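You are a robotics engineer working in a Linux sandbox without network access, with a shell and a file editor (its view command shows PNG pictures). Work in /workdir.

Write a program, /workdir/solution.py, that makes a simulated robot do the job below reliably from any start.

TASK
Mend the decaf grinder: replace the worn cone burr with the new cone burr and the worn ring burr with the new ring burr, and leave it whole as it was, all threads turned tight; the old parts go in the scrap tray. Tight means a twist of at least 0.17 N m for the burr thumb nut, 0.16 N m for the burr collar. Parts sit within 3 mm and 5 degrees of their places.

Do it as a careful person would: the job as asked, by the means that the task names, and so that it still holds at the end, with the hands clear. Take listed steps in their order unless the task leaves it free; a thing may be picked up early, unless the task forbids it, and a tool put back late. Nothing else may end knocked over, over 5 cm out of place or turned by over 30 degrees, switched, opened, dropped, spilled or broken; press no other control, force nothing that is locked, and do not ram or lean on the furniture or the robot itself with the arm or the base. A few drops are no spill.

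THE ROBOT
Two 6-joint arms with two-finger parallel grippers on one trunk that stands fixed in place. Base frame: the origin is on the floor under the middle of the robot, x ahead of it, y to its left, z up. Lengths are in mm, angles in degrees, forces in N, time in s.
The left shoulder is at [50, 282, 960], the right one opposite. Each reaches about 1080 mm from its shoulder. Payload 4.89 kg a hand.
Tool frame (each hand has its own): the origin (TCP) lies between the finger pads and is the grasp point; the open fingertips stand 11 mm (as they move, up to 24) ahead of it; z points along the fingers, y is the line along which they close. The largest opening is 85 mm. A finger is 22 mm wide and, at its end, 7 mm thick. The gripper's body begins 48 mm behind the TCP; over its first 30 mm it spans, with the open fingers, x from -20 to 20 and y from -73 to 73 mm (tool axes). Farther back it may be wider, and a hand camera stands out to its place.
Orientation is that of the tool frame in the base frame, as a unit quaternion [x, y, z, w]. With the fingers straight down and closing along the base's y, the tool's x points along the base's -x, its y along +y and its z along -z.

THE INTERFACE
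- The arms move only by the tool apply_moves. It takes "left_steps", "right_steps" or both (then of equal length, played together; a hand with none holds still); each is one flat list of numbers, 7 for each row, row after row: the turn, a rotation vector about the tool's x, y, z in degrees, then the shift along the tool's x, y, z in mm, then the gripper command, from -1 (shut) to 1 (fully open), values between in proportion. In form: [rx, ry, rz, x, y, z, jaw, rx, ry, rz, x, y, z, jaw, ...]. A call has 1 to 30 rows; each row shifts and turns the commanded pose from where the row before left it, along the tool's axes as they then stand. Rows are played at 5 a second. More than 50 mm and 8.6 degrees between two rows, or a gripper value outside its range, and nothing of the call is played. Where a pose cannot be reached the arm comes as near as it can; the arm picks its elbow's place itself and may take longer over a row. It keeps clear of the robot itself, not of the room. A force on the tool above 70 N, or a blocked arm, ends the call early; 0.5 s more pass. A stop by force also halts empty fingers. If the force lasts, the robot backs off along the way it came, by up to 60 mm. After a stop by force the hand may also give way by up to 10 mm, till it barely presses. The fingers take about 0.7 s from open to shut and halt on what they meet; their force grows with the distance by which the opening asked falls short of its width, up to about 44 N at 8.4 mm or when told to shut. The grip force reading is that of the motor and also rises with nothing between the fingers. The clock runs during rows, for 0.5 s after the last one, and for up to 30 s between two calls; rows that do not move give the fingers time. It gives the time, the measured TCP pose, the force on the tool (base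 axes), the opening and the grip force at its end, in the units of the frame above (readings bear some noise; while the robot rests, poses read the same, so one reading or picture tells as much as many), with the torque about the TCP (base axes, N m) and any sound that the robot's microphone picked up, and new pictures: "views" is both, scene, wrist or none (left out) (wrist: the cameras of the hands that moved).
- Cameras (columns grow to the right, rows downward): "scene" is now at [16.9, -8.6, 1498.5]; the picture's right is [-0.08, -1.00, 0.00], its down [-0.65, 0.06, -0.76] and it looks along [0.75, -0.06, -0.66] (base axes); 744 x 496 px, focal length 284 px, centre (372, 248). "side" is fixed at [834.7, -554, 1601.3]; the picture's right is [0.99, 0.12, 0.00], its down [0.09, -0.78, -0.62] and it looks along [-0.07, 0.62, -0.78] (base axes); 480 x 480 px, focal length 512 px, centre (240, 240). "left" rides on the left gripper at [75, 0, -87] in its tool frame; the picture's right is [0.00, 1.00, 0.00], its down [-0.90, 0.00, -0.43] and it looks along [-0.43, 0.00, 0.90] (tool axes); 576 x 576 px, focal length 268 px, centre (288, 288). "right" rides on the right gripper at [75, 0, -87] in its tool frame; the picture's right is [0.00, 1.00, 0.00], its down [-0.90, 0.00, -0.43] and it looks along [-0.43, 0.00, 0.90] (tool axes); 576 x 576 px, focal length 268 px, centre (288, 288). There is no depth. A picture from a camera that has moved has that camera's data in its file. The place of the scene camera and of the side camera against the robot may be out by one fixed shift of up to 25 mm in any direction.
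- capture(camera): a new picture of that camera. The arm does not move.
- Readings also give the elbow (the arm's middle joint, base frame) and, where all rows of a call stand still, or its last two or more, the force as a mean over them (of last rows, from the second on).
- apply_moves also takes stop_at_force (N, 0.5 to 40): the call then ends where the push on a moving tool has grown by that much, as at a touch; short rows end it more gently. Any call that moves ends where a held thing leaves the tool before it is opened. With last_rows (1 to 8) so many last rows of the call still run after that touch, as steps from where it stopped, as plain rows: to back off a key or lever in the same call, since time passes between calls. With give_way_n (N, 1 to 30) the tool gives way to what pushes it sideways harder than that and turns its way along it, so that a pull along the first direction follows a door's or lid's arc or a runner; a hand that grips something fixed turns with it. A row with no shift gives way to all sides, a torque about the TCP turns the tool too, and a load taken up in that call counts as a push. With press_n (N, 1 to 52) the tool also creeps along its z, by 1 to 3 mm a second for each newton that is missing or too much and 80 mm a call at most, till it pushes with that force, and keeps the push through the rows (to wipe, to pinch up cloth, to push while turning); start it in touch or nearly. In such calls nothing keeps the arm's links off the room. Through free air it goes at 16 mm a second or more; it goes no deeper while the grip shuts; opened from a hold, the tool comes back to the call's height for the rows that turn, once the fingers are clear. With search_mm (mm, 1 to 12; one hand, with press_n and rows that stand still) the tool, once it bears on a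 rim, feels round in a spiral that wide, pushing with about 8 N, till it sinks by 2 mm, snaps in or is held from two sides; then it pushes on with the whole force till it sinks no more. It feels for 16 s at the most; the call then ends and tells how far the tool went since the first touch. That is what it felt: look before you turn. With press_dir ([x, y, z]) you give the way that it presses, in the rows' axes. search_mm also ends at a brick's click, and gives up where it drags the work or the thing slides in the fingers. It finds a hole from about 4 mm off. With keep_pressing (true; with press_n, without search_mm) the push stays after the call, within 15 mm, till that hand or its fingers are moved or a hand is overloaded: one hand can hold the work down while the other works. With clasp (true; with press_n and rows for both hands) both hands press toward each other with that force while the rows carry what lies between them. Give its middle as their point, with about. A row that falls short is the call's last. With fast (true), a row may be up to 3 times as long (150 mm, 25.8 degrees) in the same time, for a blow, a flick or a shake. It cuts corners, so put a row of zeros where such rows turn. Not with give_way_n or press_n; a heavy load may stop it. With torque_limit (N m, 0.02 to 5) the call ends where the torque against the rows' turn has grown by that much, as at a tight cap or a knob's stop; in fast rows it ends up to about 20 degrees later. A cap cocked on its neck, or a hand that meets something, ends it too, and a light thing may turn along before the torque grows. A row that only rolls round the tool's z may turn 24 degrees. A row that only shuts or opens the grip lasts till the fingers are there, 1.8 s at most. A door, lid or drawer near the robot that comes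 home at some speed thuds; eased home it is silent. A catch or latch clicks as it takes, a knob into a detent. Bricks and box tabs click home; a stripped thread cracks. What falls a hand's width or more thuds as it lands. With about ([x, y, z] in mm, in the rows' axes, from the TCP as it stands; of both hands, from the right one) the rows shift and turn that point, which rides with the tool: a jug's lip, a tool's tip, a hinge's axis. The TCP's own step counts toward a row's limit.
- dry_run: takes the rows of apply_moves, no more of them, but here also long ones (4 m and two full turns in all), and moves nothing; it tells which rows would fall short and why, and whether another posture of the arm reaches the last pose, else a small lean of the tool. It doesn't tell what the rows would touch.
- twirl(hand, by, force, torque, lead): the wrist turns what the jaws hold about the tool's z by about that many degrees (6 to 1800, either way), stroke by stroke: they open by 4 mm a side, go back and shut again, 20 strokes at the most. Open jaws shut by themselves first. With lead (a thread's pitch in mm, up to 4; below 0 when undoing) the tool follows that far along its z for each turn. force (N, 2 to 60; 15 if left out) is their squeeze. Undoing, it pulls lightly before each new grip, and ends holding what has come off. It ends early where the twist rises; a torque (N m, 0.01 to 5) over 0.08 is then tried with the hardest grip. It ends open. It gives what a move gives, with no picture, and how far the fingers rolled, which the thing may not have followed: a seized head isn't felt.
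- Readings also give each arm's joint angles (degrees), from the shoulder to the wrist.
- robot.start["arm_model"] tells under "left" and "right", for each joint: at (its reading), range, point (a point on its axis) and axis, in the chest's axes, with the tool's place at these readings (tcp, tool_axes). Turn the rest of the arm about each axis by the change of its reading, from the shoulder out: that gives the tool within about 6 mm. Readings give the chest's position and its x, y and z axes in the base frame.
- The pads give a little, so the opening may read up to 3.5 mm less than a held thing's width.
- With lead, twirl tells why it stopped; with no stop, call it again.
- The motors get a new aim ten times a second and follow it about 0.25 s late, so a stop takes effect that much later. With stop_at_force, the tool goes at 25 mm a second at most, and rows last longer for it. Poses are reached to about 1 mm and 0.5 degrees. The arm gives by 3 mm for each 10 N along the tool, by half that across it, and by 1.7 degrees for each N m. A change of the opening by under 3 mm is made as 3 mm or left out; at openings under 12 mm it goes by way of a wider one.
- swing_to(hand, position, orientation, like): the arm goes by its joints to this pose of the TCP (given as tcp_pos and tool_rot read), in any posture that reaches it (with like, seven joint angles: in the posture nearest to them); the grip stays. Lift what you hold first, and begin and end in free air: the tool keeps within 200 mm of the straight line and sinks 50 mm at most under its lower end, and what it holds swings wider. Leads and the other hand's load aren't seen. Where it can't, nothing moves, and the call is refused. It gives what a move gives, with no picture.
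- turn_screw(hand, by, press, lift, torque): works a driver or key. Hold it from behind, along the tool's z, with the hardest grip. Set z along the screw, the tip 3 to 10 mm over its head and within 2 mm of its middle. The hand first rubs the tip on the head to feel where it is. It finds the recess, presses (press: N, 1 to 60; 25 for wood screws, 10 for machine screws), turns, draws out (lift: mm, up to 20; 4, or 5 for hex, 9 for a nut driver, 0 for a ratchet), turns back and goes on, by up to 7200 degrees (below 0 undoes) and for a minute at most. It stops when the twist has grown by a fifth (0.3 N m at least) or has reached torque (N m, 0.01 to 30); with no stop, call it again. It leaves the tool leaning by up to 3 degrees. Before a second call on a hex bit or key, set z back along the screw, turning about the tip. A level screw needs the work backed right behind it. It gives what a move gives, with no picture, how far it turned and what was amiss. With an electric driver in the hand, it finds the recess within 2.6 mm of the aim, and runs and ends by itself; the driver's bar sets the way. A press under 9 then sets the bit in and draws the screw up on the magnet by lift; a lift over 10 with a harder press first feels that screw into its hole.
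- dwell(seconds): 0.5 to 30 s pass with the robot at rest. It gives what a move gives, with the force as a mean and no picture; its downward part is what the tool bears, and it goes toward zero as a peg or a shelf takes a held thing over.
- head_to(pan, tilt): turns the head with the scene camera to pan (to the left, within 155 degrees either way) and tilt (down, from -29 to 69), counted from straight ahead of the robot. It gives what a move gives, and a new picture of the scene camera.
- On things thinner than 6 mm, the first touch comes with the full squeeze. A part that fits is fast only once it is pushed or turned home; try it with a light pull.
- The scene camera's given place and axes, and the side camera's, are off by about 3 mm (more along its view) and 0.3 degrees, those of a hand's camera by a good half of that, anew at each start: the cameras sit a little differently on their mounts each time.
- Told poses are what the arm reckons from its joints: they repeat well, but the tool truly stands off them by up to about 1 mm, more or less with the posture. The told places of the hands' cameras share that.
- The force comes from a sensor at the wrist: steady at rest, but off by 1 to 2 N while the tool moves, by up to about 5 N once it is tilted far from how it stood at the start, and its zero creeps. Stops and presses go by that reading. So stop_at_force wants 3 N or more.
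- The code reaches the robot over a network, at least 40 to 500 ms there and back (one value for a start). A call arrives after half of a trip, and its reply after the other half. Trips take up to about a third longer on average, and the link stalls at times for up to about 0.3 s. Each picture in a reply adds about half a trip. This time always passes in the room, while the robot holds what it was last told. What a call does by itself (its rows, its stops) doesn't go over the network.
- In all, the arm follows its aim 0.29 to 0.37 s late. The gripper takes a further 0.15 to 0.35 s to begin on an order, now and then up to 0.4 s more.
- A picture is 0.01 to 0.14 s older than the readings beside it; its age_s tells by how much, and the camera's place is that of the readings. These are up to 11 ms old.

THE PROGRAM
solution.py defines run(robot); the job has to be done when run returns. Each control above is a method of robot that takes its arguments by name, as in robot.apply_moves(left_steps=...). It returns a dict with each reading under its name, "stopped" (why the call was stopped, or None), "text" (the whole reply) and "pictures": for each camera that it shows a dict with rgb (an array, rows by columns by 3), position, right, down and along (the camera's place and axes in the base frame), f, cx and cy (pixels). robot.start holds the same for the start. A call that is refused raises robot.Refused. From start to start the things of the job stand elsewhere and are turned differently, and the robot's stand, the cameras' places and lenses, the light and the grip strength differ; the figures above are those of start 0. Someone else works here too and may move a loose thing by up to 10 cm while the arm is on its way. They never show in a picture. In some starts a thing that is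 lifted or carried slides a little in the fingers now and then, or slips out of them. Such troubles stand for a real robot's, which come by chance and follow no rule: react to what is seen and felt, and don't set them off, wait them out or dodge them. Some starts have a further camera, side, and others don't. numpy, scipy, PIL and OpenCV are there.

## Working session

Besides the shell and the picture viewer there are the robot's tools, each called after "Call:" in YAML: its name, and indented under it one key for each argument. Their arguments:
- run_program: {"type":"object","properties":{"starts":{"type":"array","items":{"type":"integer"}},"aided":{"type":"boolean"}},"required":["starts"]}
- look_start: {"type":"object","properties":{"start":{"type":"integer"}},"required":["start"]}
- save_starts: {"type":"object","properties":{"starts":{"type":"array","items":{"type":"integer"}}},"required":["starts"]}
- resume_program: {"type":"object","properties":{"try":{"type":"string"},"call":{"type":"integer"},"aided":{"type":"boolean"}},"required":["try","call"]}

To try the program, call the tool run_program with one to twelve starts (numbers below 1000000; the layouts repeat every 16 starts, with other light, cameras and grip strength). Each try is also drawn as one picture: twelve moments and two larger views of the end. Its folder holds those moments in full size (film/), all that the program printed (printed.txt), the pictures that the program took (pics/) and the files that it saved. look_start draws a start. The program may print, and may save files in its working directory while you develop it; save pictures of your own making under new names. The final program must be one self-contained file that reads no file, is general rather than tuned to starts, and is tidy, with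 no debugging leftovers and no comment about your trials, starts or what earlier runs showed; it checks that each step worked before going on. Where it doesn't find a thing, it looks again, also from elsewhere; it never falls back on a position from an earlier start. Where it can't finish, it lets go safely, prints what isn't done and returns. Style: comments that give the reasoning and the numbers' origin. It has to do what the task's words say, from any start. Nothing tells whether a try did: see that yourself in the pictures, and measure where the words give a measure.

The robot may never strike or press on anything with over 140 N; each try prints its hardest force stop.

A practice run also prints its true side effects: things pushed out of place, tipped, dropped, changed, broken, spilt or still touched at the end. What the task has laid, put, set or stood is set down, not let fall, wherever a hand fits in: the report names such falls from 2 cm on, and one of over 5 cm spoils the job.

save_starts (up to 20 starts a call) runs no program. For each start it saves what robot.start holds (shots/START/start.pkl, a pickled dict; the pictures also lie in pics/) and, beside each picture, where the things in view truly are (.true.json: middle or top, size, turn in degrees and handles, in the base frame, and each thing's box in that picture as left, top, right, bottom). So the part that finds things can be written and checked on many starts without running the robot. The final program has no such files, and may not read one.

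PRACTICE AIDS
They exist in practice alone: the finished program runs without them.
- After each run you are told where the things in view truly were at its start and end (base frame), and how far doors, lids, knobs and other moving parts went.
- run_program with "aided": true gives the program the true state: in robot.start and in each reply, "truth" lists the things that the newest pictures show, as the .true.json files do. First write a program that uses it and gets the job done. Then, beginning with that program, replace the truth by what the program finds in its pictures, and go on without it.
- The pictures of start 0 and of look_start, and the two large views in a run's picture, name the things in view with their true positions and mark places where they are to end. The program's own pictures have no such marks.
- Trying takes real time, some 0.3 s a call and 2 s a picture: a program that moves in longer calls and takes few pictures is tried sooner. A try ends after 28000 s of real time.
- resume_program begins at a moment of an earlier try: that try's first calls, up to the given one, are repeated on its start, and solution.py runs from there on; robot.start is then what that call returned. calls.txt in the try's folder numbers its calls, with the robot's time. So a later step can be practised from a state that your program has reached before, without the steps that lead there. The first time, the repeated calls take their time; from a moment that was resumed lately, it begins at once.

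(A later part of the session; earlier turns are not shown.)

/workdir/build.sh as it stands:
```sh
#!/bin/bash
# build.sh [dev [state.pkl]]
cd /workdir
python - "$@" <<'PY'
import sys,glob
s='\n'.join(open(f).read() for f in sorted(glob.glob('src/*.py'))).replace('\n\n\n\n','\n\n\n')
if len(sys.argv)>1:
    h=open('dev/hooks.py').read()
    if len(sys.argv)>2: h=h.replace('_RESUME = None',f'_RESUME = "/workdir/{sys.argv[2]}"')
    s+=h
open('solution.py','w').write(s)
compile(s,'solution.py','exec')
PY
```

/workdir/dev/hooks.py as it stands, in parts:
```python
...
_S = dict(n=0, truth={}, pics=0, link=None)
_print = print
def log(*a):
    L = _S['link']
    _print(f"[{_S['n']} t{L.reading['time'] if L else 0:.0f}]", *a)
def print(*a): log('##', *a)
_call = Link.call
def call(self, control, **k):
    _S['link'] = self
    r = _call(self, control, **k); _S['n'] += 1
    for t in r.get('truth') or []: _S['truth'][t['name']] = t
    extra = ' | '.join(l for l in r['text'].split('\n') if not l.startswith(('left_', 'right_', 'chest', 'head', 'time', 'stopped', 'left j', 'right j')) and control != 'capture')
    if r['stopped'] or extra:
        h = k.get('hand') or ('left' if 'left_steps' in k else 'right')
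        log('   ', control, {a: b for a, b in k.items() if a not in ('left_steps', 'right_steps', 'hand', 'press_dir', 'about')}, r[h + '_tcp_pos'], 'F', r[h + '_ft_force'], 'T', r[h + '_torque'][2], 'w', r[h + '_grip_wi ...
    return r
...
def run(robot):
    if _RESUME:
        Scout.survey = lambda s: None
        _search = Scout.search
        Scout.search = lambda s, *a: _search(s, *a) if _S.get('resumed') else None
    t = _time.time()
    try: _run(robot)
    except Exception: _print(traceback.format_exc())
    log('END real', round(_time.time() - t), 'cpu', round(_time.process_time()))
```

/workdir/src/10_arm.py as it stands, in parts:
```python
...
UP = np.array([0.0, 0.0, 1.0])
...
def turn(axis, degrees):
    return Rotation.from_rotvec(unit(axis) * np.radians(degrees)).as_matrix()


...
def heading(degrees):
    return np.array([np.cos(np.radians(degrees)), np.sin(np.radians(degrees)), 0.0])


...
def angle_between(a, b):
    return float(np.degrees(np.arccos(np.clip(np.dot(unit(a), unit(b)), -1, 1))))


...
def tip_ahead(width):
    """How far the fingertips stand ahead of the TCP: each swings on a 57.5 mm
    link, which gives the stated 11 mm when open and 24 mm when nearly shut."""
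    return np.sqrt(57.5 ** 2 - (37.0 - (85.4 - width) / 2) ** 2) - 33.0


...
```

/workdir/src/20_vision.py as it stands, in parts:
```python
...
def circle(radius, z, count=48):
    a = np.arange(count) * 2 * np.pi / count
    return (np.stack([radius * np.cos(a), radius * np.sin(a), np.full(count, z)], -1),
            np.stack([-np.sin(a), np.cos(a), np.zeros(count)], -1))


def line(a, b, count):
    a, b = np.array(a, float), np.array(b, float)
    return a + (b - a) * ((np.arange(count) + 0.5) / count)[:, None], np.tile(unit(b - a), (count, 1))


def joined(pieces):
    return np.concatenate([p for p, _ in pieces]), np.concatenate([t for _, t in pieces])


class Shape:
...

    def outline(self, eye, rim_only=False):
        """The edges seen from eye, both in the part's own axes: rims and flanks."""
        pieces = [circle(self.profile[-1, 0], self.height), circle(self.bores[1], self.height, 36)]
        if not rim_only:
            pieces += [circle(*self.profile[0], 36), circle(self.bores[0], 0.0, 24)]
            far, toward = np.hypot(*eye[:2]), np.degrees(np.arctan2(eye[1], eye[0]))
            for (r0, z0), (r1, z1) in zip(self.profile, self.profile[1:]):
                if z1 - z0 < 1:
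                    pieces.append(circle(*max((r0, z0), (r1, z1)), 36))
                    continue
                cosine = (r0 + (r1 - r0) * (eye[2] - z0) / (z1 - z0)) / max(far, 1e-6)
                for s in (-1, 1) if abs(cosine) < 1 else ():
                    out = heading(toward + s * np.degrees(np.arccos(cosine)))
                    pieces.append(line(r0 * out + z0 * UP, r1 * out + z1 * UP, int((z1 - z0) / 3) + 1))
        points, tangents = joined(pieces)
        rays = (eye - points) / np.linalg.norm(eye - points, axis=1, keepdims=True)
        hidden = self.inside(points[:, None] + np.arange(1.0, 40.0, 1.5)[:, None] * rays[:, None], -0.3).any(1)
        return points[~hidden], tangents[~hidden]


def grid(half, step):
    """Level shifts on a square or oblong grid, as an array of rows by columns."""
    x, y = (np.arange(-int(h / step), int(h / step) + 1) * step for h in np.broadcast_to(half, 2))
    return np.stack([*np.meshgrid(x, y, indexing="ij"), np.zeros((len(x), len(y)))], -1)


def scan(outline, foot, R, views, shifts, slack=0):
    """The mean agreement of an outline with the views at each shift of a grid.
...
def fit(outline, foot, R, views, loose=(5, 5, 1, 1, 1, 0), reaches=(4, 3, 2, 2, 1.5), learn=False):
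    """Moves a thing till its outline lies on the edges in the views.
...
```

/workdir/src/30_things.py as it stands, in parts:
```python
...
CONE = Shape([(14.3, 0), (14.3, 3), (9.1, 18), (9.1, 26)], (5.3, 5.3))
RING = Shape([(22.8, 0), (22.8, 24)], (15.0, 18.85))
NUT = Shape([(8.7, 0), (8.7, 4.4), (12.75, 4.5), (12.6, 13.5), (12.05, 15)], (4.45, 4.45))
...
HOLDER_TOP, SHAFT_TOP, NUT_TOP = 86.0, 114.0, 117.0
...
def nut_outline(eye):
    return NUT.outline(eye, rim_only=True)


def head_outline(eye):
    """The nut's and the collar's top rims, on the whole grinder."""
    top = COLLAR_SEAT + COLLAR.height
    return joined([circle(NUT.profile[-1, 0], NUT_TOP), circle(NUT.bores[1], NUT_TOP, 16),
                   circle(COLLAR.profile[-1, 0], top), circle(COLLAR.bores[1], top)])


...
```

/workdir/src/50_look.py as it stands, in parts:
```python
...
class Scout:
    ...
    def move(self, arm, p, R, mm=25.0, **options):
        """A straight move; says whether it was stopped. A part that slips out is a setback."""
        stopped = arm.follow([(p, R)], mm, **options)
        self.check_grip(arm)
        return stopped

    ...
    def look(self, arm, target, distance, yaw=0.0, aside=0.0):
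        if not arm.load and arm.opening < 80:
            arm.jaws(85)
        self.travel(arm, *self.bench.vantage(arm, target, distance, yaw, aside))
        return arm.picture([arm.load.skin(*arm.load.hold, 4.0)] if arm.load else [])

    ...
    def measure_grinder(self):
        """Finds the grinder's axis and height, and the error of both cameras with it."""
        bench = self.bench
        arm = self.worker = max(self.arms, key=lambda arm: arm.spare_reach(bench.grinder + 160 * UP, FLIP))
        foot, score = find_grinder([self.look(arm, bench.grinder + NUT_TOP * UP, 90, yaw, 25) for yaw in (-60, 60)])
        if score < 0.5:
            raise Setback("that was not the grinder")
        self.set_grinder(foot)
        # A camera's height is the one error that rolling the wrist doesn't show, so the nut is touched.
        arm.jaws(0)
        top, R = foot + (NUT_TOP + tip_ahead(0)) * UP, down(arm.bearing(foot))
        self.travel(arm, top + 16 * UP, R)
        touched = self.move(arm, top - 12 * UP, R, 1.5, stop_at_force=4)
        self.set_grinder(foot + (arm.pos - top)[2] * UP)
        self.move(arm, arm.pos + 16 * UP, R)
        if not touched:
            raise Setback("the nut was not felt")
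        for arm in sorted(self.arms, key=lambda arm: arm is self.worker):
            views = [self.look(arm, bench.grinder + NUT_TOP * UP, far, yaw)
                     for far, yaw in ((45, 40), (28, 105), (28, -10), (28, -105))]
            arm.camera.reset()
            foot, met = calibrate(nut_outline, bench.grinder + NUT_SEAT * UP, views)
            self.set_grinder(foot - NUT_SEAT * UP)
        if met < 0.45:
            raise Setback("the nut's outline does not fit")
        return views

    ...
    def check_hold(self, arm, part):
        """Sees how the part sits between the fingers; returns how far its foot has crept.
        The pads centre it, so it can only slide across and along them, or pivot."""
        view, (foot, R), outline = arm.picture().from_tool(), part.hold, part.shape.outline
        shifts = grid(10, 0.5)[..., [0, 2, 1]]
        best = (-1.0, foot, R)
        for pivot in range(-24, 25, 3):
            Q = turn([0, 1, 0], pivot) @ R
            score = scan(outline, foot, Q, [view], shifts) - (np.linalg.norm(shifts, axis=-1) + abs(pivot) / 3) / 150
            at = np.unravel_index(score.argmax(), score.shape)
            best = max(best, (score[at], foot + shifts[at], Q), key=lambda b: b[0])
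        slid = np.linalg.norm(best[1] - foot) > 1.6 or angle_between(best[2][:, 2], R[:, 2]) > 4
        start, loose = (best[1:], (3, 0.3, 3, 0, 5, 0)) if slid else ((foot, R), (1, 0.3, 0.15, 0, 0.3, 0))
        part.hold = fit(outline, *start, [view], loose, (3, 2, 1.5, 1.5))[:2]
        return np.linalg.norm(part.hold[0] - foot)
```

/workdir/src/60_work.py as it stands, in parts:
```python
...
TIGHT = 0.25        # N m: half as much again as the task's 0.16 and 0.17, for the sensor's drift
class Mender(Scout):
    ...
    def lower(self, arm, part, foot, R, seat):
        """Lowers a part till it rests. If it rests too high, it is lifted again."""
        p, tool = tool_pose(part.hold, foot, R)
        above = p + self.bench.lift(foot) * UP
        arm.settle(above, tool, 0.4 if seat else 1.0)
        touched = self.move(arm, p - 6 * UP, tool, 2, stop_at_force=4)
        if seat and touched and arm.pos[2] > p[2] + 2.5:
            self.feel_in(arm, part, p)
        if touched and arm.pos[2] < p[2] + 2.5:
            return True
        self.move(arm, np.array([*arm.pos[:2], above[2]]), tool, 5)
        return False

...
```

```bash
cd /workdir; python - <<'EOF'
p='src/30_things.py'; s=open(p).read()
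s=s.replace("(15.0, 18.85)","(15.5, 18.85)")
s=s.replace("    return NUT.outline(eye, rim_only=True)",'''    """The nut's top as it shows against the dark collar, its knurl included."""
    return joined([circle(12.4, NUT.height), circle(NUT.bores[1], NUT.height, 36)])''')
s=s.replace("circle(NUT.profile[-1, 0], NUT_TOP)","circle(12.4, NUT_TOP)")
open(p,'w').write(s)
p='src/20_vision.py'; s=open(p).read()
a=s.index("    def outline(self, eye, rim_only"); b=s.index("        points, tangents = joined(pieces)\n        rays = (eye")
s=s[:a]+'''    def outline(self, eye):
        """The edges seen from eye, both in the part's own axes: rims and flanks."""
        pieces = [circle(self.profile[-1, 0], self.height), circle(self.bores[1], self.height, 36),
                  circle(*self.profile[0], 36), circle(self.bores[0], 0.0, 24)]
        far, toward = np.hypot(*eye[:2]), np.degrees(np.arctan2(eye[1], eye[0]))
        for (r0, z0), (r1, z1) in zip(self.profile, self.profile[1:]):
            if z1 - z0 < 1:
                pieces.append(circle(*max((r0, z0), (r1, z1)), 36))
                continue
            cosine = (r0 + (r1 - r0) * (eye[2] - z0) / (z1 - z0)) / max(far, 1e-6)
            for s in (-1, 1) if abs(cosine) < 1 else ():
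                out = heading(toward + s * np.degrees(np.arccos(cosine)))
                pieces.append(line(r0 * out + z0 * UP, r1 * out + z1 * UP, int((z1 - z0) / 3) + 1))
'''+s[b:]
open(p,'w').write(s)
p='src/50_look.py'; s=open(p).read()
s=s.replace('''            views = [self.look(arm, bench.grinder + NUT_TOP * UP, far, yaw)
                     for far, yaw in ((45, 40), (28, 105), (28, -10), (28, -105))]''','''            views = [self.look(arm, bench.grinder + NUT_TOP * UP, 28, yaw, aside)
                     for yaw, aside in ((90, 75), (90, -25), (0, 0), (-90, -25), (-90, 75))]''')
a=s.index("        shifts = grid(10, 0.5)[..., [0, 2, 1]]")
s=s[:a]+'''        shifts, pads = grid((1.5, 12), 0.5)[..., [0, 2, 1]], (tip_ahead(part.waist) - 5) * UP
        best = (-1.0, foot, R)
        for pivot in range(-30, 31, 3):
            Q = turn([0, 1, 0], pivot)
            at = pads + Q @ (foot - pads)
            score = scan(outline, at, Q @ R, [view], shifts) - (np.linalg.norm(shifts, axis=-1) + abs(pivot) / 2) / 150
            best = max(best, (score.max(), at + shifts.reshape(-1, 3)[score.argmax()], Q @ R), key=lambda b: b[0])
        slid = np.linalg.norm(best[1] - foot) > 1.6 or angle_between(best[2][:, 2], R[:, 2]) > 4
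        start, loose = (best[1:], (0.1, 0.3, 3, 0, 2, 0)) if slid else ((foot, R), (0.3, 0.3, 0.1, 0, 0.2, 0))
        part.hold = fit(outline, *start, [view], loose, (3, 2, 1.5, 1.5))[:2]
        return np.linalg.norm(part.hold[0] - foot)
'''
open(p,'w').write(s)
p='src/60_work.py'; s=open(p).read()
s=s.replace("if touched and arm.pos[2] < p[2] + 2.5:\n            return True","if touched and arm.pos[2] < p[2] + (2.5 if seat else 5):\n            return True")
s=s.replace("touched = self.move(arm, p - 6 * UP, tool, 2, stop_at_force=4)","touched = self.move(arm, p - 8 * UP, tool, 2, stop_at_force=4)")
open(p,'w').write(s)
p='dev/hooks.py'; s=open(p).read()
s=s.replace('''    _print(f"[{_S['n']} t{L.reading['time'] if L else 0:.0f}]", *a)
def print(*a): log('##', *a)''','''    with open('log.txt', 'a') as f: _print(f"[{_S['n']} t{L.reading['time'] if L else 0:.0f}]", *a, file=f)
def print(*a):
    log('##', *a)
    if a[0] != 'done:' and _S.setdefault('k', 0) < 4: _S['k'] += 1; _print(_S['n'], str(' '.join(map(str, a)))[:90])''')
s=s.replace("except Exception: _print(traceback.format_exc())","except Exception: log(traceback.format_exc()); _print('CRASH', traceback.format_exc()[-200:])")
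s=s.replace("    for t in r.get('truth') or []: _S['truth'][t['name']] = t\n","    for t in r.get('truth') or []: _S['truth'][t['name']] = t\n    if _S['n'] > 900: raise RuntimeError('too long')\n")
open(p,'w').write(s)
EOF
./build.sh dev
```

```text
(no output)
```

Call:
run_program:
  starts: [0,1,2,3,7,9,10,13]
  aided: true

```text
start 0: the program ran to its end; ended at 1156 s after 382 calls; force stops 0; side effects: none; picture: runs/014_start0/film.png
truly, at the start (base frame, mm): grinder motor unit middle [838.0, -68.0, 829.0], turned -52.0 degrees; new cone burr middle [714.0, 13.0, 785.0], turned -160.0 degrees; new ring burr middle [783.0, 110.0, 784.0], turned 129.0 degrees; burr thumb nut middle [845.0, -63.0, 881.0], turned -52.0 degrees; burr collar middle [845.0, -63.0, 869.0], turned -52.0 degrees; worn ring burr middle [845.0, -63.0, 860.0], turned -52.0 degrees; burr scrap top [797.0, -240.0, 776.0], turned -89.0 degrees; scrap tray middle [797.0, -240.0, 784.0], turned -89.0 degrees
truly, at the end (base frame, mm): grinder motor unit middle [837.0, -68.0, 829.0], turned -55.0 degrees; new cone burr middle [844.0, -63.0, 861.0], turned -170.0 degrees; new ring burr middle [844.0, -62.0, 860.0], turned 126.0 degrees; burr thumb nut middle [844.0, -63.0, 881.0], turned -70.0 degrees; burr collar middle [844.0, -63.0, 869.0], turned -42.0 degrees; worn cone burr middle [797.0, -277.0, 789.0], turned -157.0 degrees; worn ring burr middle [796.0, -232.0, 788.0], turned -7.0 degrees; burr scrap top [797.0, -240.0, 776.0], turned -89.0 degrees; scrap tray middle [797.0, -240.0, 784.0], turned -89.0 degrees

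start 1: the program ran to its end; ended at 1215 s after 394 calls; force stops 0; side effects: none; picture: runs/014_start1/film.png
truly, at the start (base frame, mm): grinder motor unit middle [804.0, -117.0, 829.0], turned -85.0 degrees; new cone burr middle [725.0, 8.0, 785.0], turned 122.0 degrees; new ring burr middle [801.0, -4.0, 784.0], turned 107.0 degrees; burr thumb nut middle [813.0, -116.0, 881.0], turned -85.0 degrees; burr collar middle [813.0, -116.0, 869.0], turned -85.0 degrees; burr scrap top [734.0, -262.0, 776.0], turned -92.0 degrees; scrap tray middle [734.0, -262.0, 784.0], turned -92.0 degrees
truly, at the end (base frame, mm): grinder motor unit middle [805.0, -117.0, 829.0], turned -85.0 degrees; new cone burr middle [814.0, -117.0, 861.0], turned 113.0 degrees; new ring burr middle [814.0, -116.0, 860.0], turned 97.0 degrees; burr thumb nut middle [814.0, -116.0, 881.0], turned -99.0 degrees; burr collar middle [814.0, -116.0, 869.0], turned -89.0 degrees; worn cone burr middle [733.0, -228.0, 789.0], turned -12.0 degrees; worn ring burr middle [735.0, -271.0, 788.0], turned -101.0 degrees; burr scrap top [734.0, -262.0, 776.0], turned -92.0 degrees; scrap tray middle [734.0, -262.0, 784.0], turned -92.0 degrees

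start 2: the program ran to its end; ended at 1091 s after 370 calls; force stops 0; side effects: none; picture: runs/014_start2/film.png
truly, at the start (base frame, mm): grinder motor unit middle [790.0, 18.0, 829.0], turned -97.0 degrees; new cone burr middle [917.0, 194.0, 785.0], turned -120.0 degrees; new ring burr middle [825.0, 231.0, 784.0], turned 172.0 degrees; burr thumb nut middle [799.0, 17.0, 881.0], turned -97.0 degrees; burr collar middle [799.0, 17.0, 869.0], turned -97.0 degrees; worn cone burr middle [799.0, 17.0, 861.0], turned -97.0 degrees; worn ring burr middle [799.0, 17.0, 860.0], turned -97.0 degrees; burr scrap top [792.0, -151.0, 776.0], turned -92.0 degrees; scrap tray middle [792.0, -151.0, 784.0], turned -92.0 degrees
truly, at the end (base frame, mm): grinder motor unit middle [790.0, 18.0, 829.0], turned -99.0 degrees; new cone burr middle [798.0, 16.0, 861.0], turned -128.0 degrees; new ring burr middle [799.0, 16.0, 860.0], turned 80.0 degrees; burr thumb nut middle [799.0, 16.0, 881.0], turned -121.0 degrees; burr collar middle [799.0, 16.0, 869.0], turned -99.0 degrees; worn cone burr middle [785.0, -111.0, 789.0], turned -170.0 degrees; worn ring burr middle [783.0, -155.0, 788.0], turned -67.0 degrees; burr scrap top [792.0, -151.0, 776.0], turned -92.0 degrees; scrap tray middle [792.0, -151.0, 784.0], turned -92.0 degrees

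start 3: the program ran to its end; ended at 1275 s after 427 calls; force stops 0; side effects: none; picture: runs/014_start3/film.png
truly, at the start (base frame, mm): grinder motor unit middle [856.0, -184.0, 829.0], turned -54.0 degrees; new cone burr middle [822.0, 73.0, 785.0], turned -71.0 degrees; new ring burr middle [882.0, 125.0, 784.0], turned 107.0 degrees; burr thumb nut middle [864.0, -179.0, 881.0], turned -54.0 degrees; burr collar middle [864.0, -179.0, 869.0], turned -54.0 degrees; worn ring burr middle [864.0, -179.0, 860.0], turned -54.0 degrees; burr scrap top [804.0, -348.0, 776.0], turned -90.0 degrees
truly, at the end (base frame, mm): grinder motor unit middle [856.0, -183.0, 829.0], turned -60.0 degrees; new cone burr middle [864.0, -178.0, 861.0], turned -86.0 degrees; new ring burr middle [863.0, -179.0, 860.0], turned 119.0 degrees; burr thumb nut middle [863.0, -178.0, 881.0], turned -65.0 degrees; burr collar middle [863.0, -178.0, 869.0], turned -45.0 degrees; worn cone burr middle [805.0, -308.0, 789.0], turned 37.0 degrees; worn ring burr middle [804.0, -355.0, 788.0], turned -84.0 degrees; burr scrap top [804.0, -348.0, 776.0], turned -90.0 degrees; scrap tray middle [804.0, -348.0, 784.0], turned -90.0 degrees

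start 7: the program ran to its end; ended at 1301 s after 401 calls; force stops 0; side effects: none; picture: runs/014_start7/film.png
truly, at the start (base frame, mm): grinder motor unit middle [829.0, -69.0, 829.0], turned -69.0 degrees; new cone burr middle [802.0, 80.0, 785.0], turned -112.0 degrees; new ring burr middle [923.0, 59.0, 784.0], turned -28.0 degrees; burr thumb nut middle [838.0, -66.0, 881.0], turned -69.0 degrees; burr collar middle [838.0, -66.0, 869.0], turned -69.0 degrees; worn cone burr middle [838.0, -66.0, 861.0], turned -69.0 degrees; worn ring burr middle [838.0, -66.0, 860.0], turned -69.0 degrees; burr scrap top [793.0, -263.0, 776.0], turned -90.0 degrees; scrap tray middle [793.0, -263.0, 784.0], turned -90.0 degrees
truly, at the end (base frame, mm): grinder motor unit middle [829.0, -69.0, 829.0], turned -70.0 degrees; new cone burr middle [838.0, -66.0, 861.0], turned -122.0 degrees; new ring burr middle [838.0, -65.0, 860.0], turned -67.0 degrees; burr thumb nut middle [838.0, -66.0, 881.0], turned -158.0 degrees; burr collar middle [838.0, -66.0, 869.0], turned -46.0 degrees; worn cone burr middle [804.0, -224.0, 789.0], turned -172.0 degrees; worn ring burr middle [783.0, -267.0, 788.0], turned -38.0 degrees; burr scrap top [793.0, -263.0, 776.0], turned -90.0 degrees; scrap tray middle [793.0, -263.0, 784.0], turned -90.0 degrees

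start 9: the program ran to its end; ended at 964 s after 337 calls; force stops 0; side effects: none; picture: runs/014_start9/film.png
truly, at the start (base frame, mm): grinder motor unit middle [887.0, -98.0, 829.0], turned -99.0 degrees; new cone burr middle [940.0, 230.0, 785.0], turned -178.0 degrees; new ring burr middle [874.0, 105.0, 784.0], turned -8.0 degrees; burr thumb nut middle [896.0, -100.0, 881.0], turned -99.0 degrees; burr collar middle [896.0, -100.0, 869.0], turned -99.0 degrees; worn cone burr middle [896.0, -100.0, 861.0], turned -99.0 degrees; worn ring burr middle [896.0, -100.0, 860.0], turned -99.0 degrees; burr scrap top [884.0, -263.0, 776.0], turned -91.0 degrees
truly, at the end (base frame, mm): grinder motor unit middle [888.0, -98.0, 829.0], turned -99.0 degrees; new cone burr middle [940.0, 230.0, 785.0], turned -178.0 degrees; new ring burr middle [874.0, 105.0, 784.0], turned -8.0 degrees; burr thumb nut middle [889.0, -50.0, 849.0], turned 20.0 degrees; burr collar middle [862.0, 24.0, 791.0], turned 134.0 degrees; worn cone burr middle [896.0, -100.0, 861.0], turned -99.0 degrees; worn ring burr middle [885.0, -271.0, 788.0], turned -175.0 degrees; burr scrap top [885.0, -263.0, 776.0], turned -91.0 degrees
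171 trying again: the nut slipped out of the fingers
336 stopping: the nut was not found
336 not done: take the nut off; put the worn cone burr in the tray; fit the new cone burr; scr

start 10: the program ran to its end; ended at 1485 s after 509 calls; force stops 0; side effects: none; picture: runs/014_start10/film.png
truly, at the start (base frame, mm): grinder motor unit middle [825.0, -90.0, 829.0], turned -82.0 degrees; new cone burr middle [853.0, 265.0, 779.0], turned 163.0 degrees; new ring burr middle [847.0, 20.0, 784.0], turned -173.0 degrees; burr thumb nut middle [834.0, -88.0, 881.0], turned -82.0 degrees; burr collar middle [834.0, -88.0, 869.0], turned -82.0 degrees; worn cone burr middle [834.0, -88.0, 861.0], turned -82.0 degrees; worn ring burr middle [834.0, -88.0, 860.0], turned -82.0 degrees; burr scrap top [833.0, -244.0, 776.0], turned -91.0 degrees; scrap tray middle [833.0, -244.0, 784.0], turned -91.0 degrees
truly, at the end (base frame, mm): grinder motor unit middle [825.0, -90.0, 829.0], turned -84.0 degrees; new cone burr middle [835.0, -89.0, 861.0], turned 127.0 degrees; new ring burr middle [835.0, -89.0, 860.0], turned -86.0 degrees; burr thumb nut middle [834.0, -89.0, 881.0], turned -110.0 degrees; burr collar middle [834.0, -89.0, 869.0], turned 156.0 degrees; worn cone burr middle [834.0, -209.0, 789.0], turned 171.0 degrees; worn ring burr middle [832.0, -253.0, 788.0], turned -97.0 degrees; burr scrap top [833.0, -244.0, 776.0], turned -91.0 degrees; scrap tray middle [833.0, -244.0, 784.0], turned -91.0 degrees

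start 13: the program ran to its end; ended at 1191 s after 375 calls; force stops 0; side effects: none; picture: runs/014_start13/film.png
truly, at the start (base frame, mm): grinder motor unit middle [829.0, 56.0, 829.0], turned -96.0 degrees; new cone burr middle [945.0, 82.0, 785.0], turned -55.0 degrees; new ring burr middle [808.0, 276.0, 784.0], turned 75.0 degrees; burr thumb nut middle [838.0, 55.0, 881.0], turned -96.0 degrees; burr collar middle [838.0, 55.0, 869.0], turned -96.0 degrees; worn cone burr middle [838.0, 55.0, 861.0], turned -96.0 degrees; worn ring burr middle [838.0, 55.0, 860.0], turned -96.0 degrees; burr scrap top [806.0, -194.0, 776.0], turned -89.0 degrees; scrap tray middle [806.0, -194.0, 784.0], turned -89.0 degrees
truly, at the end (base frame, mm): grinder motor unit middle [829.0, 56.0, 829.0], turned -97.0 degrees; new cone burr middle [838.0, 55.0, 861.0], turned -58.0 degrees; new ring burr middle [838.0, 55.0, 860.0], turned 84.0 degrees; burr thumb nut middle [838.0, 55.0, 881.0], turned -102.0 degrees; burr collar middle [838.0, 55.0, 869.0], turned -82.0 degrees; worn cone burr middle [807.0, -234.0, 789.0], turned -42.0 degrees; worn ring burr middle [805.0, -186.0, 788.0], turned -81.0 degrees; burr scrap top [806.0, -194.0, 776.0], turned -89.0 degrees; scrap tray middle [806.0, -194.0, 784.0], turned -89.0 degrees
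```

```bash
cd /workdir
cat > dev/lg.sh <<'EOF'
#!/bin/bash
# lg.sh run from to : compact log
awk -v a=${2:-0} -v b=${3:-9999} '{n=substr($1,2)+0; if(n>=a&&n<=b) print}' /workdir/runs/$1/log.txt | sed "s/apply_moves/mv/; s/stopped in row [0-9]* ([a-z]* hand): the force on the tool changed.*/touch/; s/'//g; s/stop_at_force: /saf/; s/fingers rolled/rolled/; s/  */ /g; s/the twist at the wrist rose to the torque asked for/TIGHT/" | cut -c1-${W:-190}
EOF
chmod +x dev/lg.sh; dev/lg.sh 014_start3 | grep -v "best_shift inspect\|done:" | head -150
```

```text
[10 t19] find_grinder [ 873.8 -179.1 758.7] 0.57
[15 t29] find_grinder [ 864.8 -178.5 772.2] 0.87
[18 t39] mv {saf4} [865.1, -178.1, 912.9] F [0.2, 0.1, 1.2] T -0.02 w 0.0 | touch
[35 t67] calibrate [ 863.3 -177.4 873.7] 0.83 [-2.4 -1. -0.5]
[47 t91] calibrate [ 864.2 -178.1 873.7] 0.81 [ 0.7 -0.3 0.6]
[59 t116] measure_yaw -54.3 board [ 839.3 -142.7 771.7] -0.5 tray [ 802.3 -347.3 771.7] 179.5 worker right
[67 t150] find_tabs 108.0 x2.4
[67 t150] inspect new ring burr near [893.6 126.4 771.8] True [881.5 126. 783.9] tilt 0 true [882.0, 125.0, 784.0] y107.0 t0
[75 t167] inspect new cone burr near [821.2 73.9 771.7] True [822.8 73.6 785.3] tilt 0 true [822.0, 73.0, 785.0] y-71.0 t0
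[75 t167] ===== deliver collar board
[77 t171] best_shift check_grinder [0.5 0.2 0. ] 0.99
[77 t171] plan collar -> board by right [ 0. 0. 29.1] pivot 0.0
[83 t250] twirl {by: -1800, lead: -2.0, force: 25} [863.4, -178.3, 884.4] F [0.5, 0.1, 0.1] T -0.01 w 73.7 | | rolled: -870.0 | strokes: 6
[85 t252] gauge collar 5.38 q 0.84 true [864.0, -179.0, 874.0] y96.0 t0
[92 t294] twirl {by: -1800, lead: -2.0, force: 25} [864.2, -178.6, 890.1] F [0.5, 0.1, -0.5] T -0.02 w 59.3 | it has come off its thread and is still held | rolled: -360.0 | strokes: 3
[94 t297] pick collar w 59.3 [-0.2 -0. 28.2] pivot 0.1
[98 t305] is_bare [792. -54.3 771.7] True
[101 t309] check_hold collar crept 0.3 [ 0. 0.1 28.3] pivot 0.1 mid [792.2 -53.8 805.7] true [792.0, -54.0, 805.0] y-38.0 t0
[102 t312] mv {saf4} [792.1, -54.0, 801.1] F [0.4, 0.1, 0.7] T -0.01 w 59.3 | touch
[102 t312] lower collar True at [792. -54.3 771.7] off [-0.1 0.3 1.1]
[104 t315] ===== deliver worn ring burr tray
[108 t320] best_shift check_grinder [-0.2 0. 0. ] 0.98
[108 t320] plan worn ring burr -> tray by right [ 0. 0. 33.9] pivot 0.0
[113 t331] pick worn ring burr w 45.6 [ 0.1 0. 34.3] pivot 0.1
[117 t337] best_turn tray [2.2 0. 0. ] 179.5 0.98
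[120 t341] check_hold worn ring burr crept 0.8 [ 0.4 0.8 34.3] pivot 0.2 mid [ 804.4 -354.6 818. ] true [804.0, -355.0, 818.0] y-84.0 t0
[121 t346] mv {saf4} [804.7, -355.6, 810.1] F [0.1, 0.3, 1.1] T 0.01 w 45.6 | touch
[121 t346] lower worn ring burr True at [ 804.5 -355.3 775.7] off [0.3 0.6 0.1]
[123 t349] ===== deliver nut board
[127 t355] best_shift check_grinder [-0.2 0. 0. ] 0.98
[127 t355] plan nut -> board by right [ 0. 0. 27.1] pivot 0.0
[132 t426] twirl {by: -1800, lead: -1.25, force: 25} [864.4, -179.3, 902.9] F [0.0, 0.6, 0.3] T -0.01 w 37.4 | | rolled: -691.0 | strokes: 6
[134 t428] gauge nut 2.87 q 0.80 true [864.0, -179.0, 884.0] y-83.0 t0
[136 t496] twirl {by: -1800, lead: -1.25, force: 25} [863.6, -178.8, 906.6] F [0.3, -0.1, 0.4] T -0.02 w 37.4 | | rolled: -720.0 | strokes: 5
[138 t498] gauge nut 5.27 q 0.80 true [864.0, -178.0, 886.0] y-82.0 t0
[140 t565] twirl {by: -1800, lead: -1.25, force: 25} [863.4, -178.9, 909.2] F [0.7, 0.0, -0.2] T -0.02 w 37.4 | | rolled: -720.0 | strokes: 5
[142 t567] gauge nut 8.30 q 0.80 true [864.0, -178.0, 889.0] y-82.0 t0
[149 t594] twirl {by: -1800, lead: -1.25, force: 25} [863.6, -178.6, 915.2] F [0.3, 0.4, -1.3] T -0.02 w 25.0 | it has come off its thread and is still held | rolled: -180.0 | strokes: 2
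[151 t596] pick nut w 25.0 [ 0.3 -0. 27.9] pivot 0.1
[155 t604] is_bare [752.8 34. 771.7] True
[158 t608] check_hold nut crept 0.6 [-0.2 0.3 27.9] pivot 0.0 mid [753.4 34.5 794.5] true [753.0, 34.0, 794.0] y-37.0 t1
[159 t611] mv {saf4} [752.5, 34.4, 800.6] F [-0.1, 0.1, 1.2] T 0.01 w 25.0 | touch
[159 t611] lower nut True at [752.8 34. 771.7] off [-0.2 0.9 1. ]
[161 t614] ===== deliver worn cone burr tray
[165 t620] best_shift check_grinder [0. 0. 0.] 0.98
[165 t620] plan worn cone burr -> tray by right [ 0. 0. 42.4] pivot 0.0
[172 t643] pick worn cone burr w 19.5 [-0.2 -0. 42.3] pivot -0.0
[176 t650] best_turn tray [0. 0. 0.] 179.5 0.98
[179 t657] check_hold worn cone burr crept 0.6 [-0.3 -0.6 42.3] pivot -0.0 mid [ 805.4 -307.1 819.7] true [805.0, -308.0, 820.0] y37.0 t0
[180 t662] mv {saf4} [805.2, -307.6, 818.2] F [0.2, 0.1, 1.3] T 0.0 w 19.5 | touch
[180 t662] lower worn cone burr True at [ 804.9 -307.3 775.7] off [ 1.1 -0.1 0.2]
[182 t665] ===== deliver new cone burr seat
[191 t682] inspect new cone burr near [822.8 73.6 785.3] True [822.9 73.6 785.1] tilt 0 true [822.0, 73.0, 785.0] y-71.0 t0
[191 t682] plan new cone burr -> seat by right [ 0. 0. 42.4] pivot 0.0
[195 t688] best_shift pick [0. 0. 0.] 0.79
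[199 t695] pick new cone burr w 19.5 [-0.1 0. 41.8] pivot -0.1
[202 t700] best_shift check_grinder [0. 0. 0.] 0.98
[204 t702] check_hold new cone burr crept 0.2 [ 0. 0.2 41.8] pivot -0.1 mid [ 863.5 -177.8 904.4] true [863.0, -178.0, 904.0] y-80.0 t1
[210 t714] mv {saf4} [864.5, -178.5, 890.2] F [0.2, 0.1, 1.5] T -0.01 w 19.5 | touch
[210 t714] lower new cone burr True at [ 864.2 -178.1 847.7] off [ 0.5 -0.3 0.7]
[215 t720] gauge new cone burr 0.30 q 0.62 true [864.0, -178.0, 861.0] y-80.0 t0
[215 t720] ===== screw_on nut
[223 t733] inspect nut near [752.6 34.9 780.2] True [752.8 35.1 779.4] tilt 0 true [752.0, 35.0, 779.0] y-37.0 t0
[223 t733] plan nut -> seat by right [ 0. 0. 27.1] pivot 0.0
[227 t740] best_shift pick [0.6 0.3 0. ] 0.83
[233 t749] pick nut w 25.0 [ 0.2 0. 27.4] pivot 0.1
[236 t754] best_shift check_grinder [0. 0. 0.] 0.98
[238 t756] check_hold nut crept 0.5 [ 0.5 0.4 27.4] pivot 0.2 mid [ 862.9 -177.4 898.4] true [862.0, -178.0, 899.0] y-46.0 t0
[241 t761] mv {saf4} [865.1, -178.5, 909.0] F [0.1, 0.1, 1.0] T -0.03 w 25.0 | touch
[241 t761] lower nut True at [ 864.2 -178.1 881.2] off [0.2 0. 0.4]
[246 t767] gauge nut 7.80 q 0.79 true [864.0, -178.0, 889.0] y-46.0 t0
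[256 t782] gauge nut 8.32 q 0.77 true [864.0, -178.0, 889.0] y-46.0 t0
[267 t797] gauge nut 7.09 q 0.76 true [864.0, -178.0, 888.0] y135.0 t0
[274 t872] twirl {by: 1800, force: 25, lead: 1.25, torque: 0.25} [864.0, -178.7, 905.0] F [0.1, 0.5, -0.3] T -0.03 w 37.4 | | rolled: 960.0 | strokes: 6
[276 t874] gauge nut 3.81 q 0.76 true [864.0, -178.0, 885.0] y-105.0 t0
[283 t949] twirl {by: 1800, force: 25, lead: 1.25, torque: 0.25} [863.4, -178.8, 902.3] F [0.4, -0.4, -0.8] T -0.03 w 37.1 | | rolled: 900.0 | strokes: 6
[285 t950] gauge nut 0.97 q 0.75 true [864.0, -178.0, 882.0] y79.0 t0
[292 t985] twirl {by: 1800, force: 25, lead: 1.25, torque: 0.25} [863.6, -178.7, 901.5] F [0.4, -0.4, -0.3] T -0.02 w 37.1 | TIGHT | rolled: 126.0 | strokes: 3
[294 t987] gauge nut 0.18 q 0.77 true [864.0, -178.0, 881.0] y-60.0 t0
[299 t994] ===== deliver new ring burr seat
[306 t1007] find_tabs 107.0 x2.5
[306 t1007] inspect new ring burr near [881.5 126. 783.9] True [881.6 125.9 783.8] tilt 0 true [882.0, 125.0, 784.0] y107.0 t0
[306 t1007] plan new ring burr -> relay by left [ 0. 0. 30.9] pivot 0.0
[310 t1015] best_shift pick [ 0. -0.3 0. ] 0.88
[318 t1027] pick new ring burr w 45.6 [ 0.1 -0. 31.4] pivot -0.2
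[321 t1031] is_bare [809. 57.5 771.7] True
[324 t1035] check_hold new ring burr crept 0.4 [ 0.1 0.4 31.4] pivot -0.3 mid [809.2 58. 798.3] true [809.0, 57.0, 798.0] y126.0 t0
[325 t1038] mv {saf4} [808.9, 57.8, 803.3] F [-0.3, 0.2, 0.8] T 0.01 w 45.6 | touch
[325 t1038] lower new ring burr True at [809. 57.5 771.7] off [-0. 0.8 0.2]
[337 t1060] find_tabs 126.0 x2.5
[337 t1060] inspect new ring burr near [809. 58.3 783.9] True [809.7 57.5 783.5] tilt 0 true [809.0, 57.0, 784.0] y126.0 t0
[337 t1060] plan new ring burr -> seat by right [ 0. 0. 33.9] pivot 0.0
[341 t1068] best_shift pick [-0.3 -0.3 0. ] 0.76
[349 t1079] pick new ring burr w 45.6 [ 0. -0. 34.] pivot -0.5
[352 t1084] best_shift check_grinder [0. 0. 0.] 0.97
[354 t1086] check_hold new ring burr crept 2.8 [-2.4 0.3 35.5] pivot 2.0 mid [ 865.9 -178.2 900.9] true [864.0, -178.0, 903.0] y126.0 t0
[356 t1088] check_hold new ring burr crept 0.1 [-2.4 0.5 35.5] pivot 2.0 mid [ 864.5 -177.8 902.5] true [862.0, -177.0, 905.0] y126.0 t3
[362 t1100] mv {saf4} [864.5, -178.8, 889.1] F [2.6, -0.4, -2.0] T -0.03 w 45.6 | touch
[363 t1102] mv {torque_limit: 0.15, press_n: 5} [864.8, -178.8, 885.4] F [0.9, -0.3, -1.5] T -0.02 w 45.6 | stopped in row 4 (right hand): the torque grew by the amount asked; th | 
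[363 t1102] lower new ring burr True at [ 864.2 -178.1 847.7] off [ 2.1 -0.6 2.2]
[368 t1108] gauge new ring burr 0.82 q 0.64 true [864.0, -179.0, 860.0] y124.0 t0
[368 t1108] ===== screw_on collar
[376 t1121] inspect collar near [792. -54. 791.8] True [792.3 -53.6 790.7] tilt 0 true [792.0, -54.0, 791.0] y-38.0 t0
[376 t1121] plan collar -> seat by right [ 0. 0. 29.1] pivot 0.0
[379 t1126] best_shift pick [0. 0. 0.] 0.85
[383 t1134] pick collar w 59.3 [ 0. -0. 29.8] pivot 0.1
[387 t1140] best_shift check_grinder [0. 0.2 0. ] 0.97
[389 t1142] check_hold collar crept 0.5 [-0.1 0.5 29.8] pivot 0.1 mid [ 863.3 -177.2 909.1] true [863.0, -178.0, 909.0] y-47.0 t0
[395 t1153] mv {saf4} [864.4, -178.5, 885.8] F [1.5, -1.3, -0.1] T -0.03 w 59.3 | touch
[395 t1153] lower collar True at [ 864.2 -178.1 855.7] off [0.1 0.2 0.3]
[400 t1159] gauge collar 6.33 q 0.83 true [864.0, -178.0, 875.0] y-47.0 t0
[405 t1169] gauge collar 6.31 q 0.74 true [864.0, -178.0, 875.0] y-47.0 t0
[415 t1184] gauge collar 5.11 q 0.78 true [864.0, -178.0, 874.0] y133.0 t0
[420 t1265] twirl {by: 1800, force: 25, lead: 2.0, torque: 0.25} [864.0, -179.0, 879.5] F [0.6, -0.4, -0.9] T -0.01 w 74.1 | TIGHT | rolled: 877.0 | strokes: 7
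[422 t1266] gauge collar 0.16 q 0.75 true [863.0, -178.0, 869.0] y-45.0 t0
[427 t1275] END real 1774 cpu 63
```

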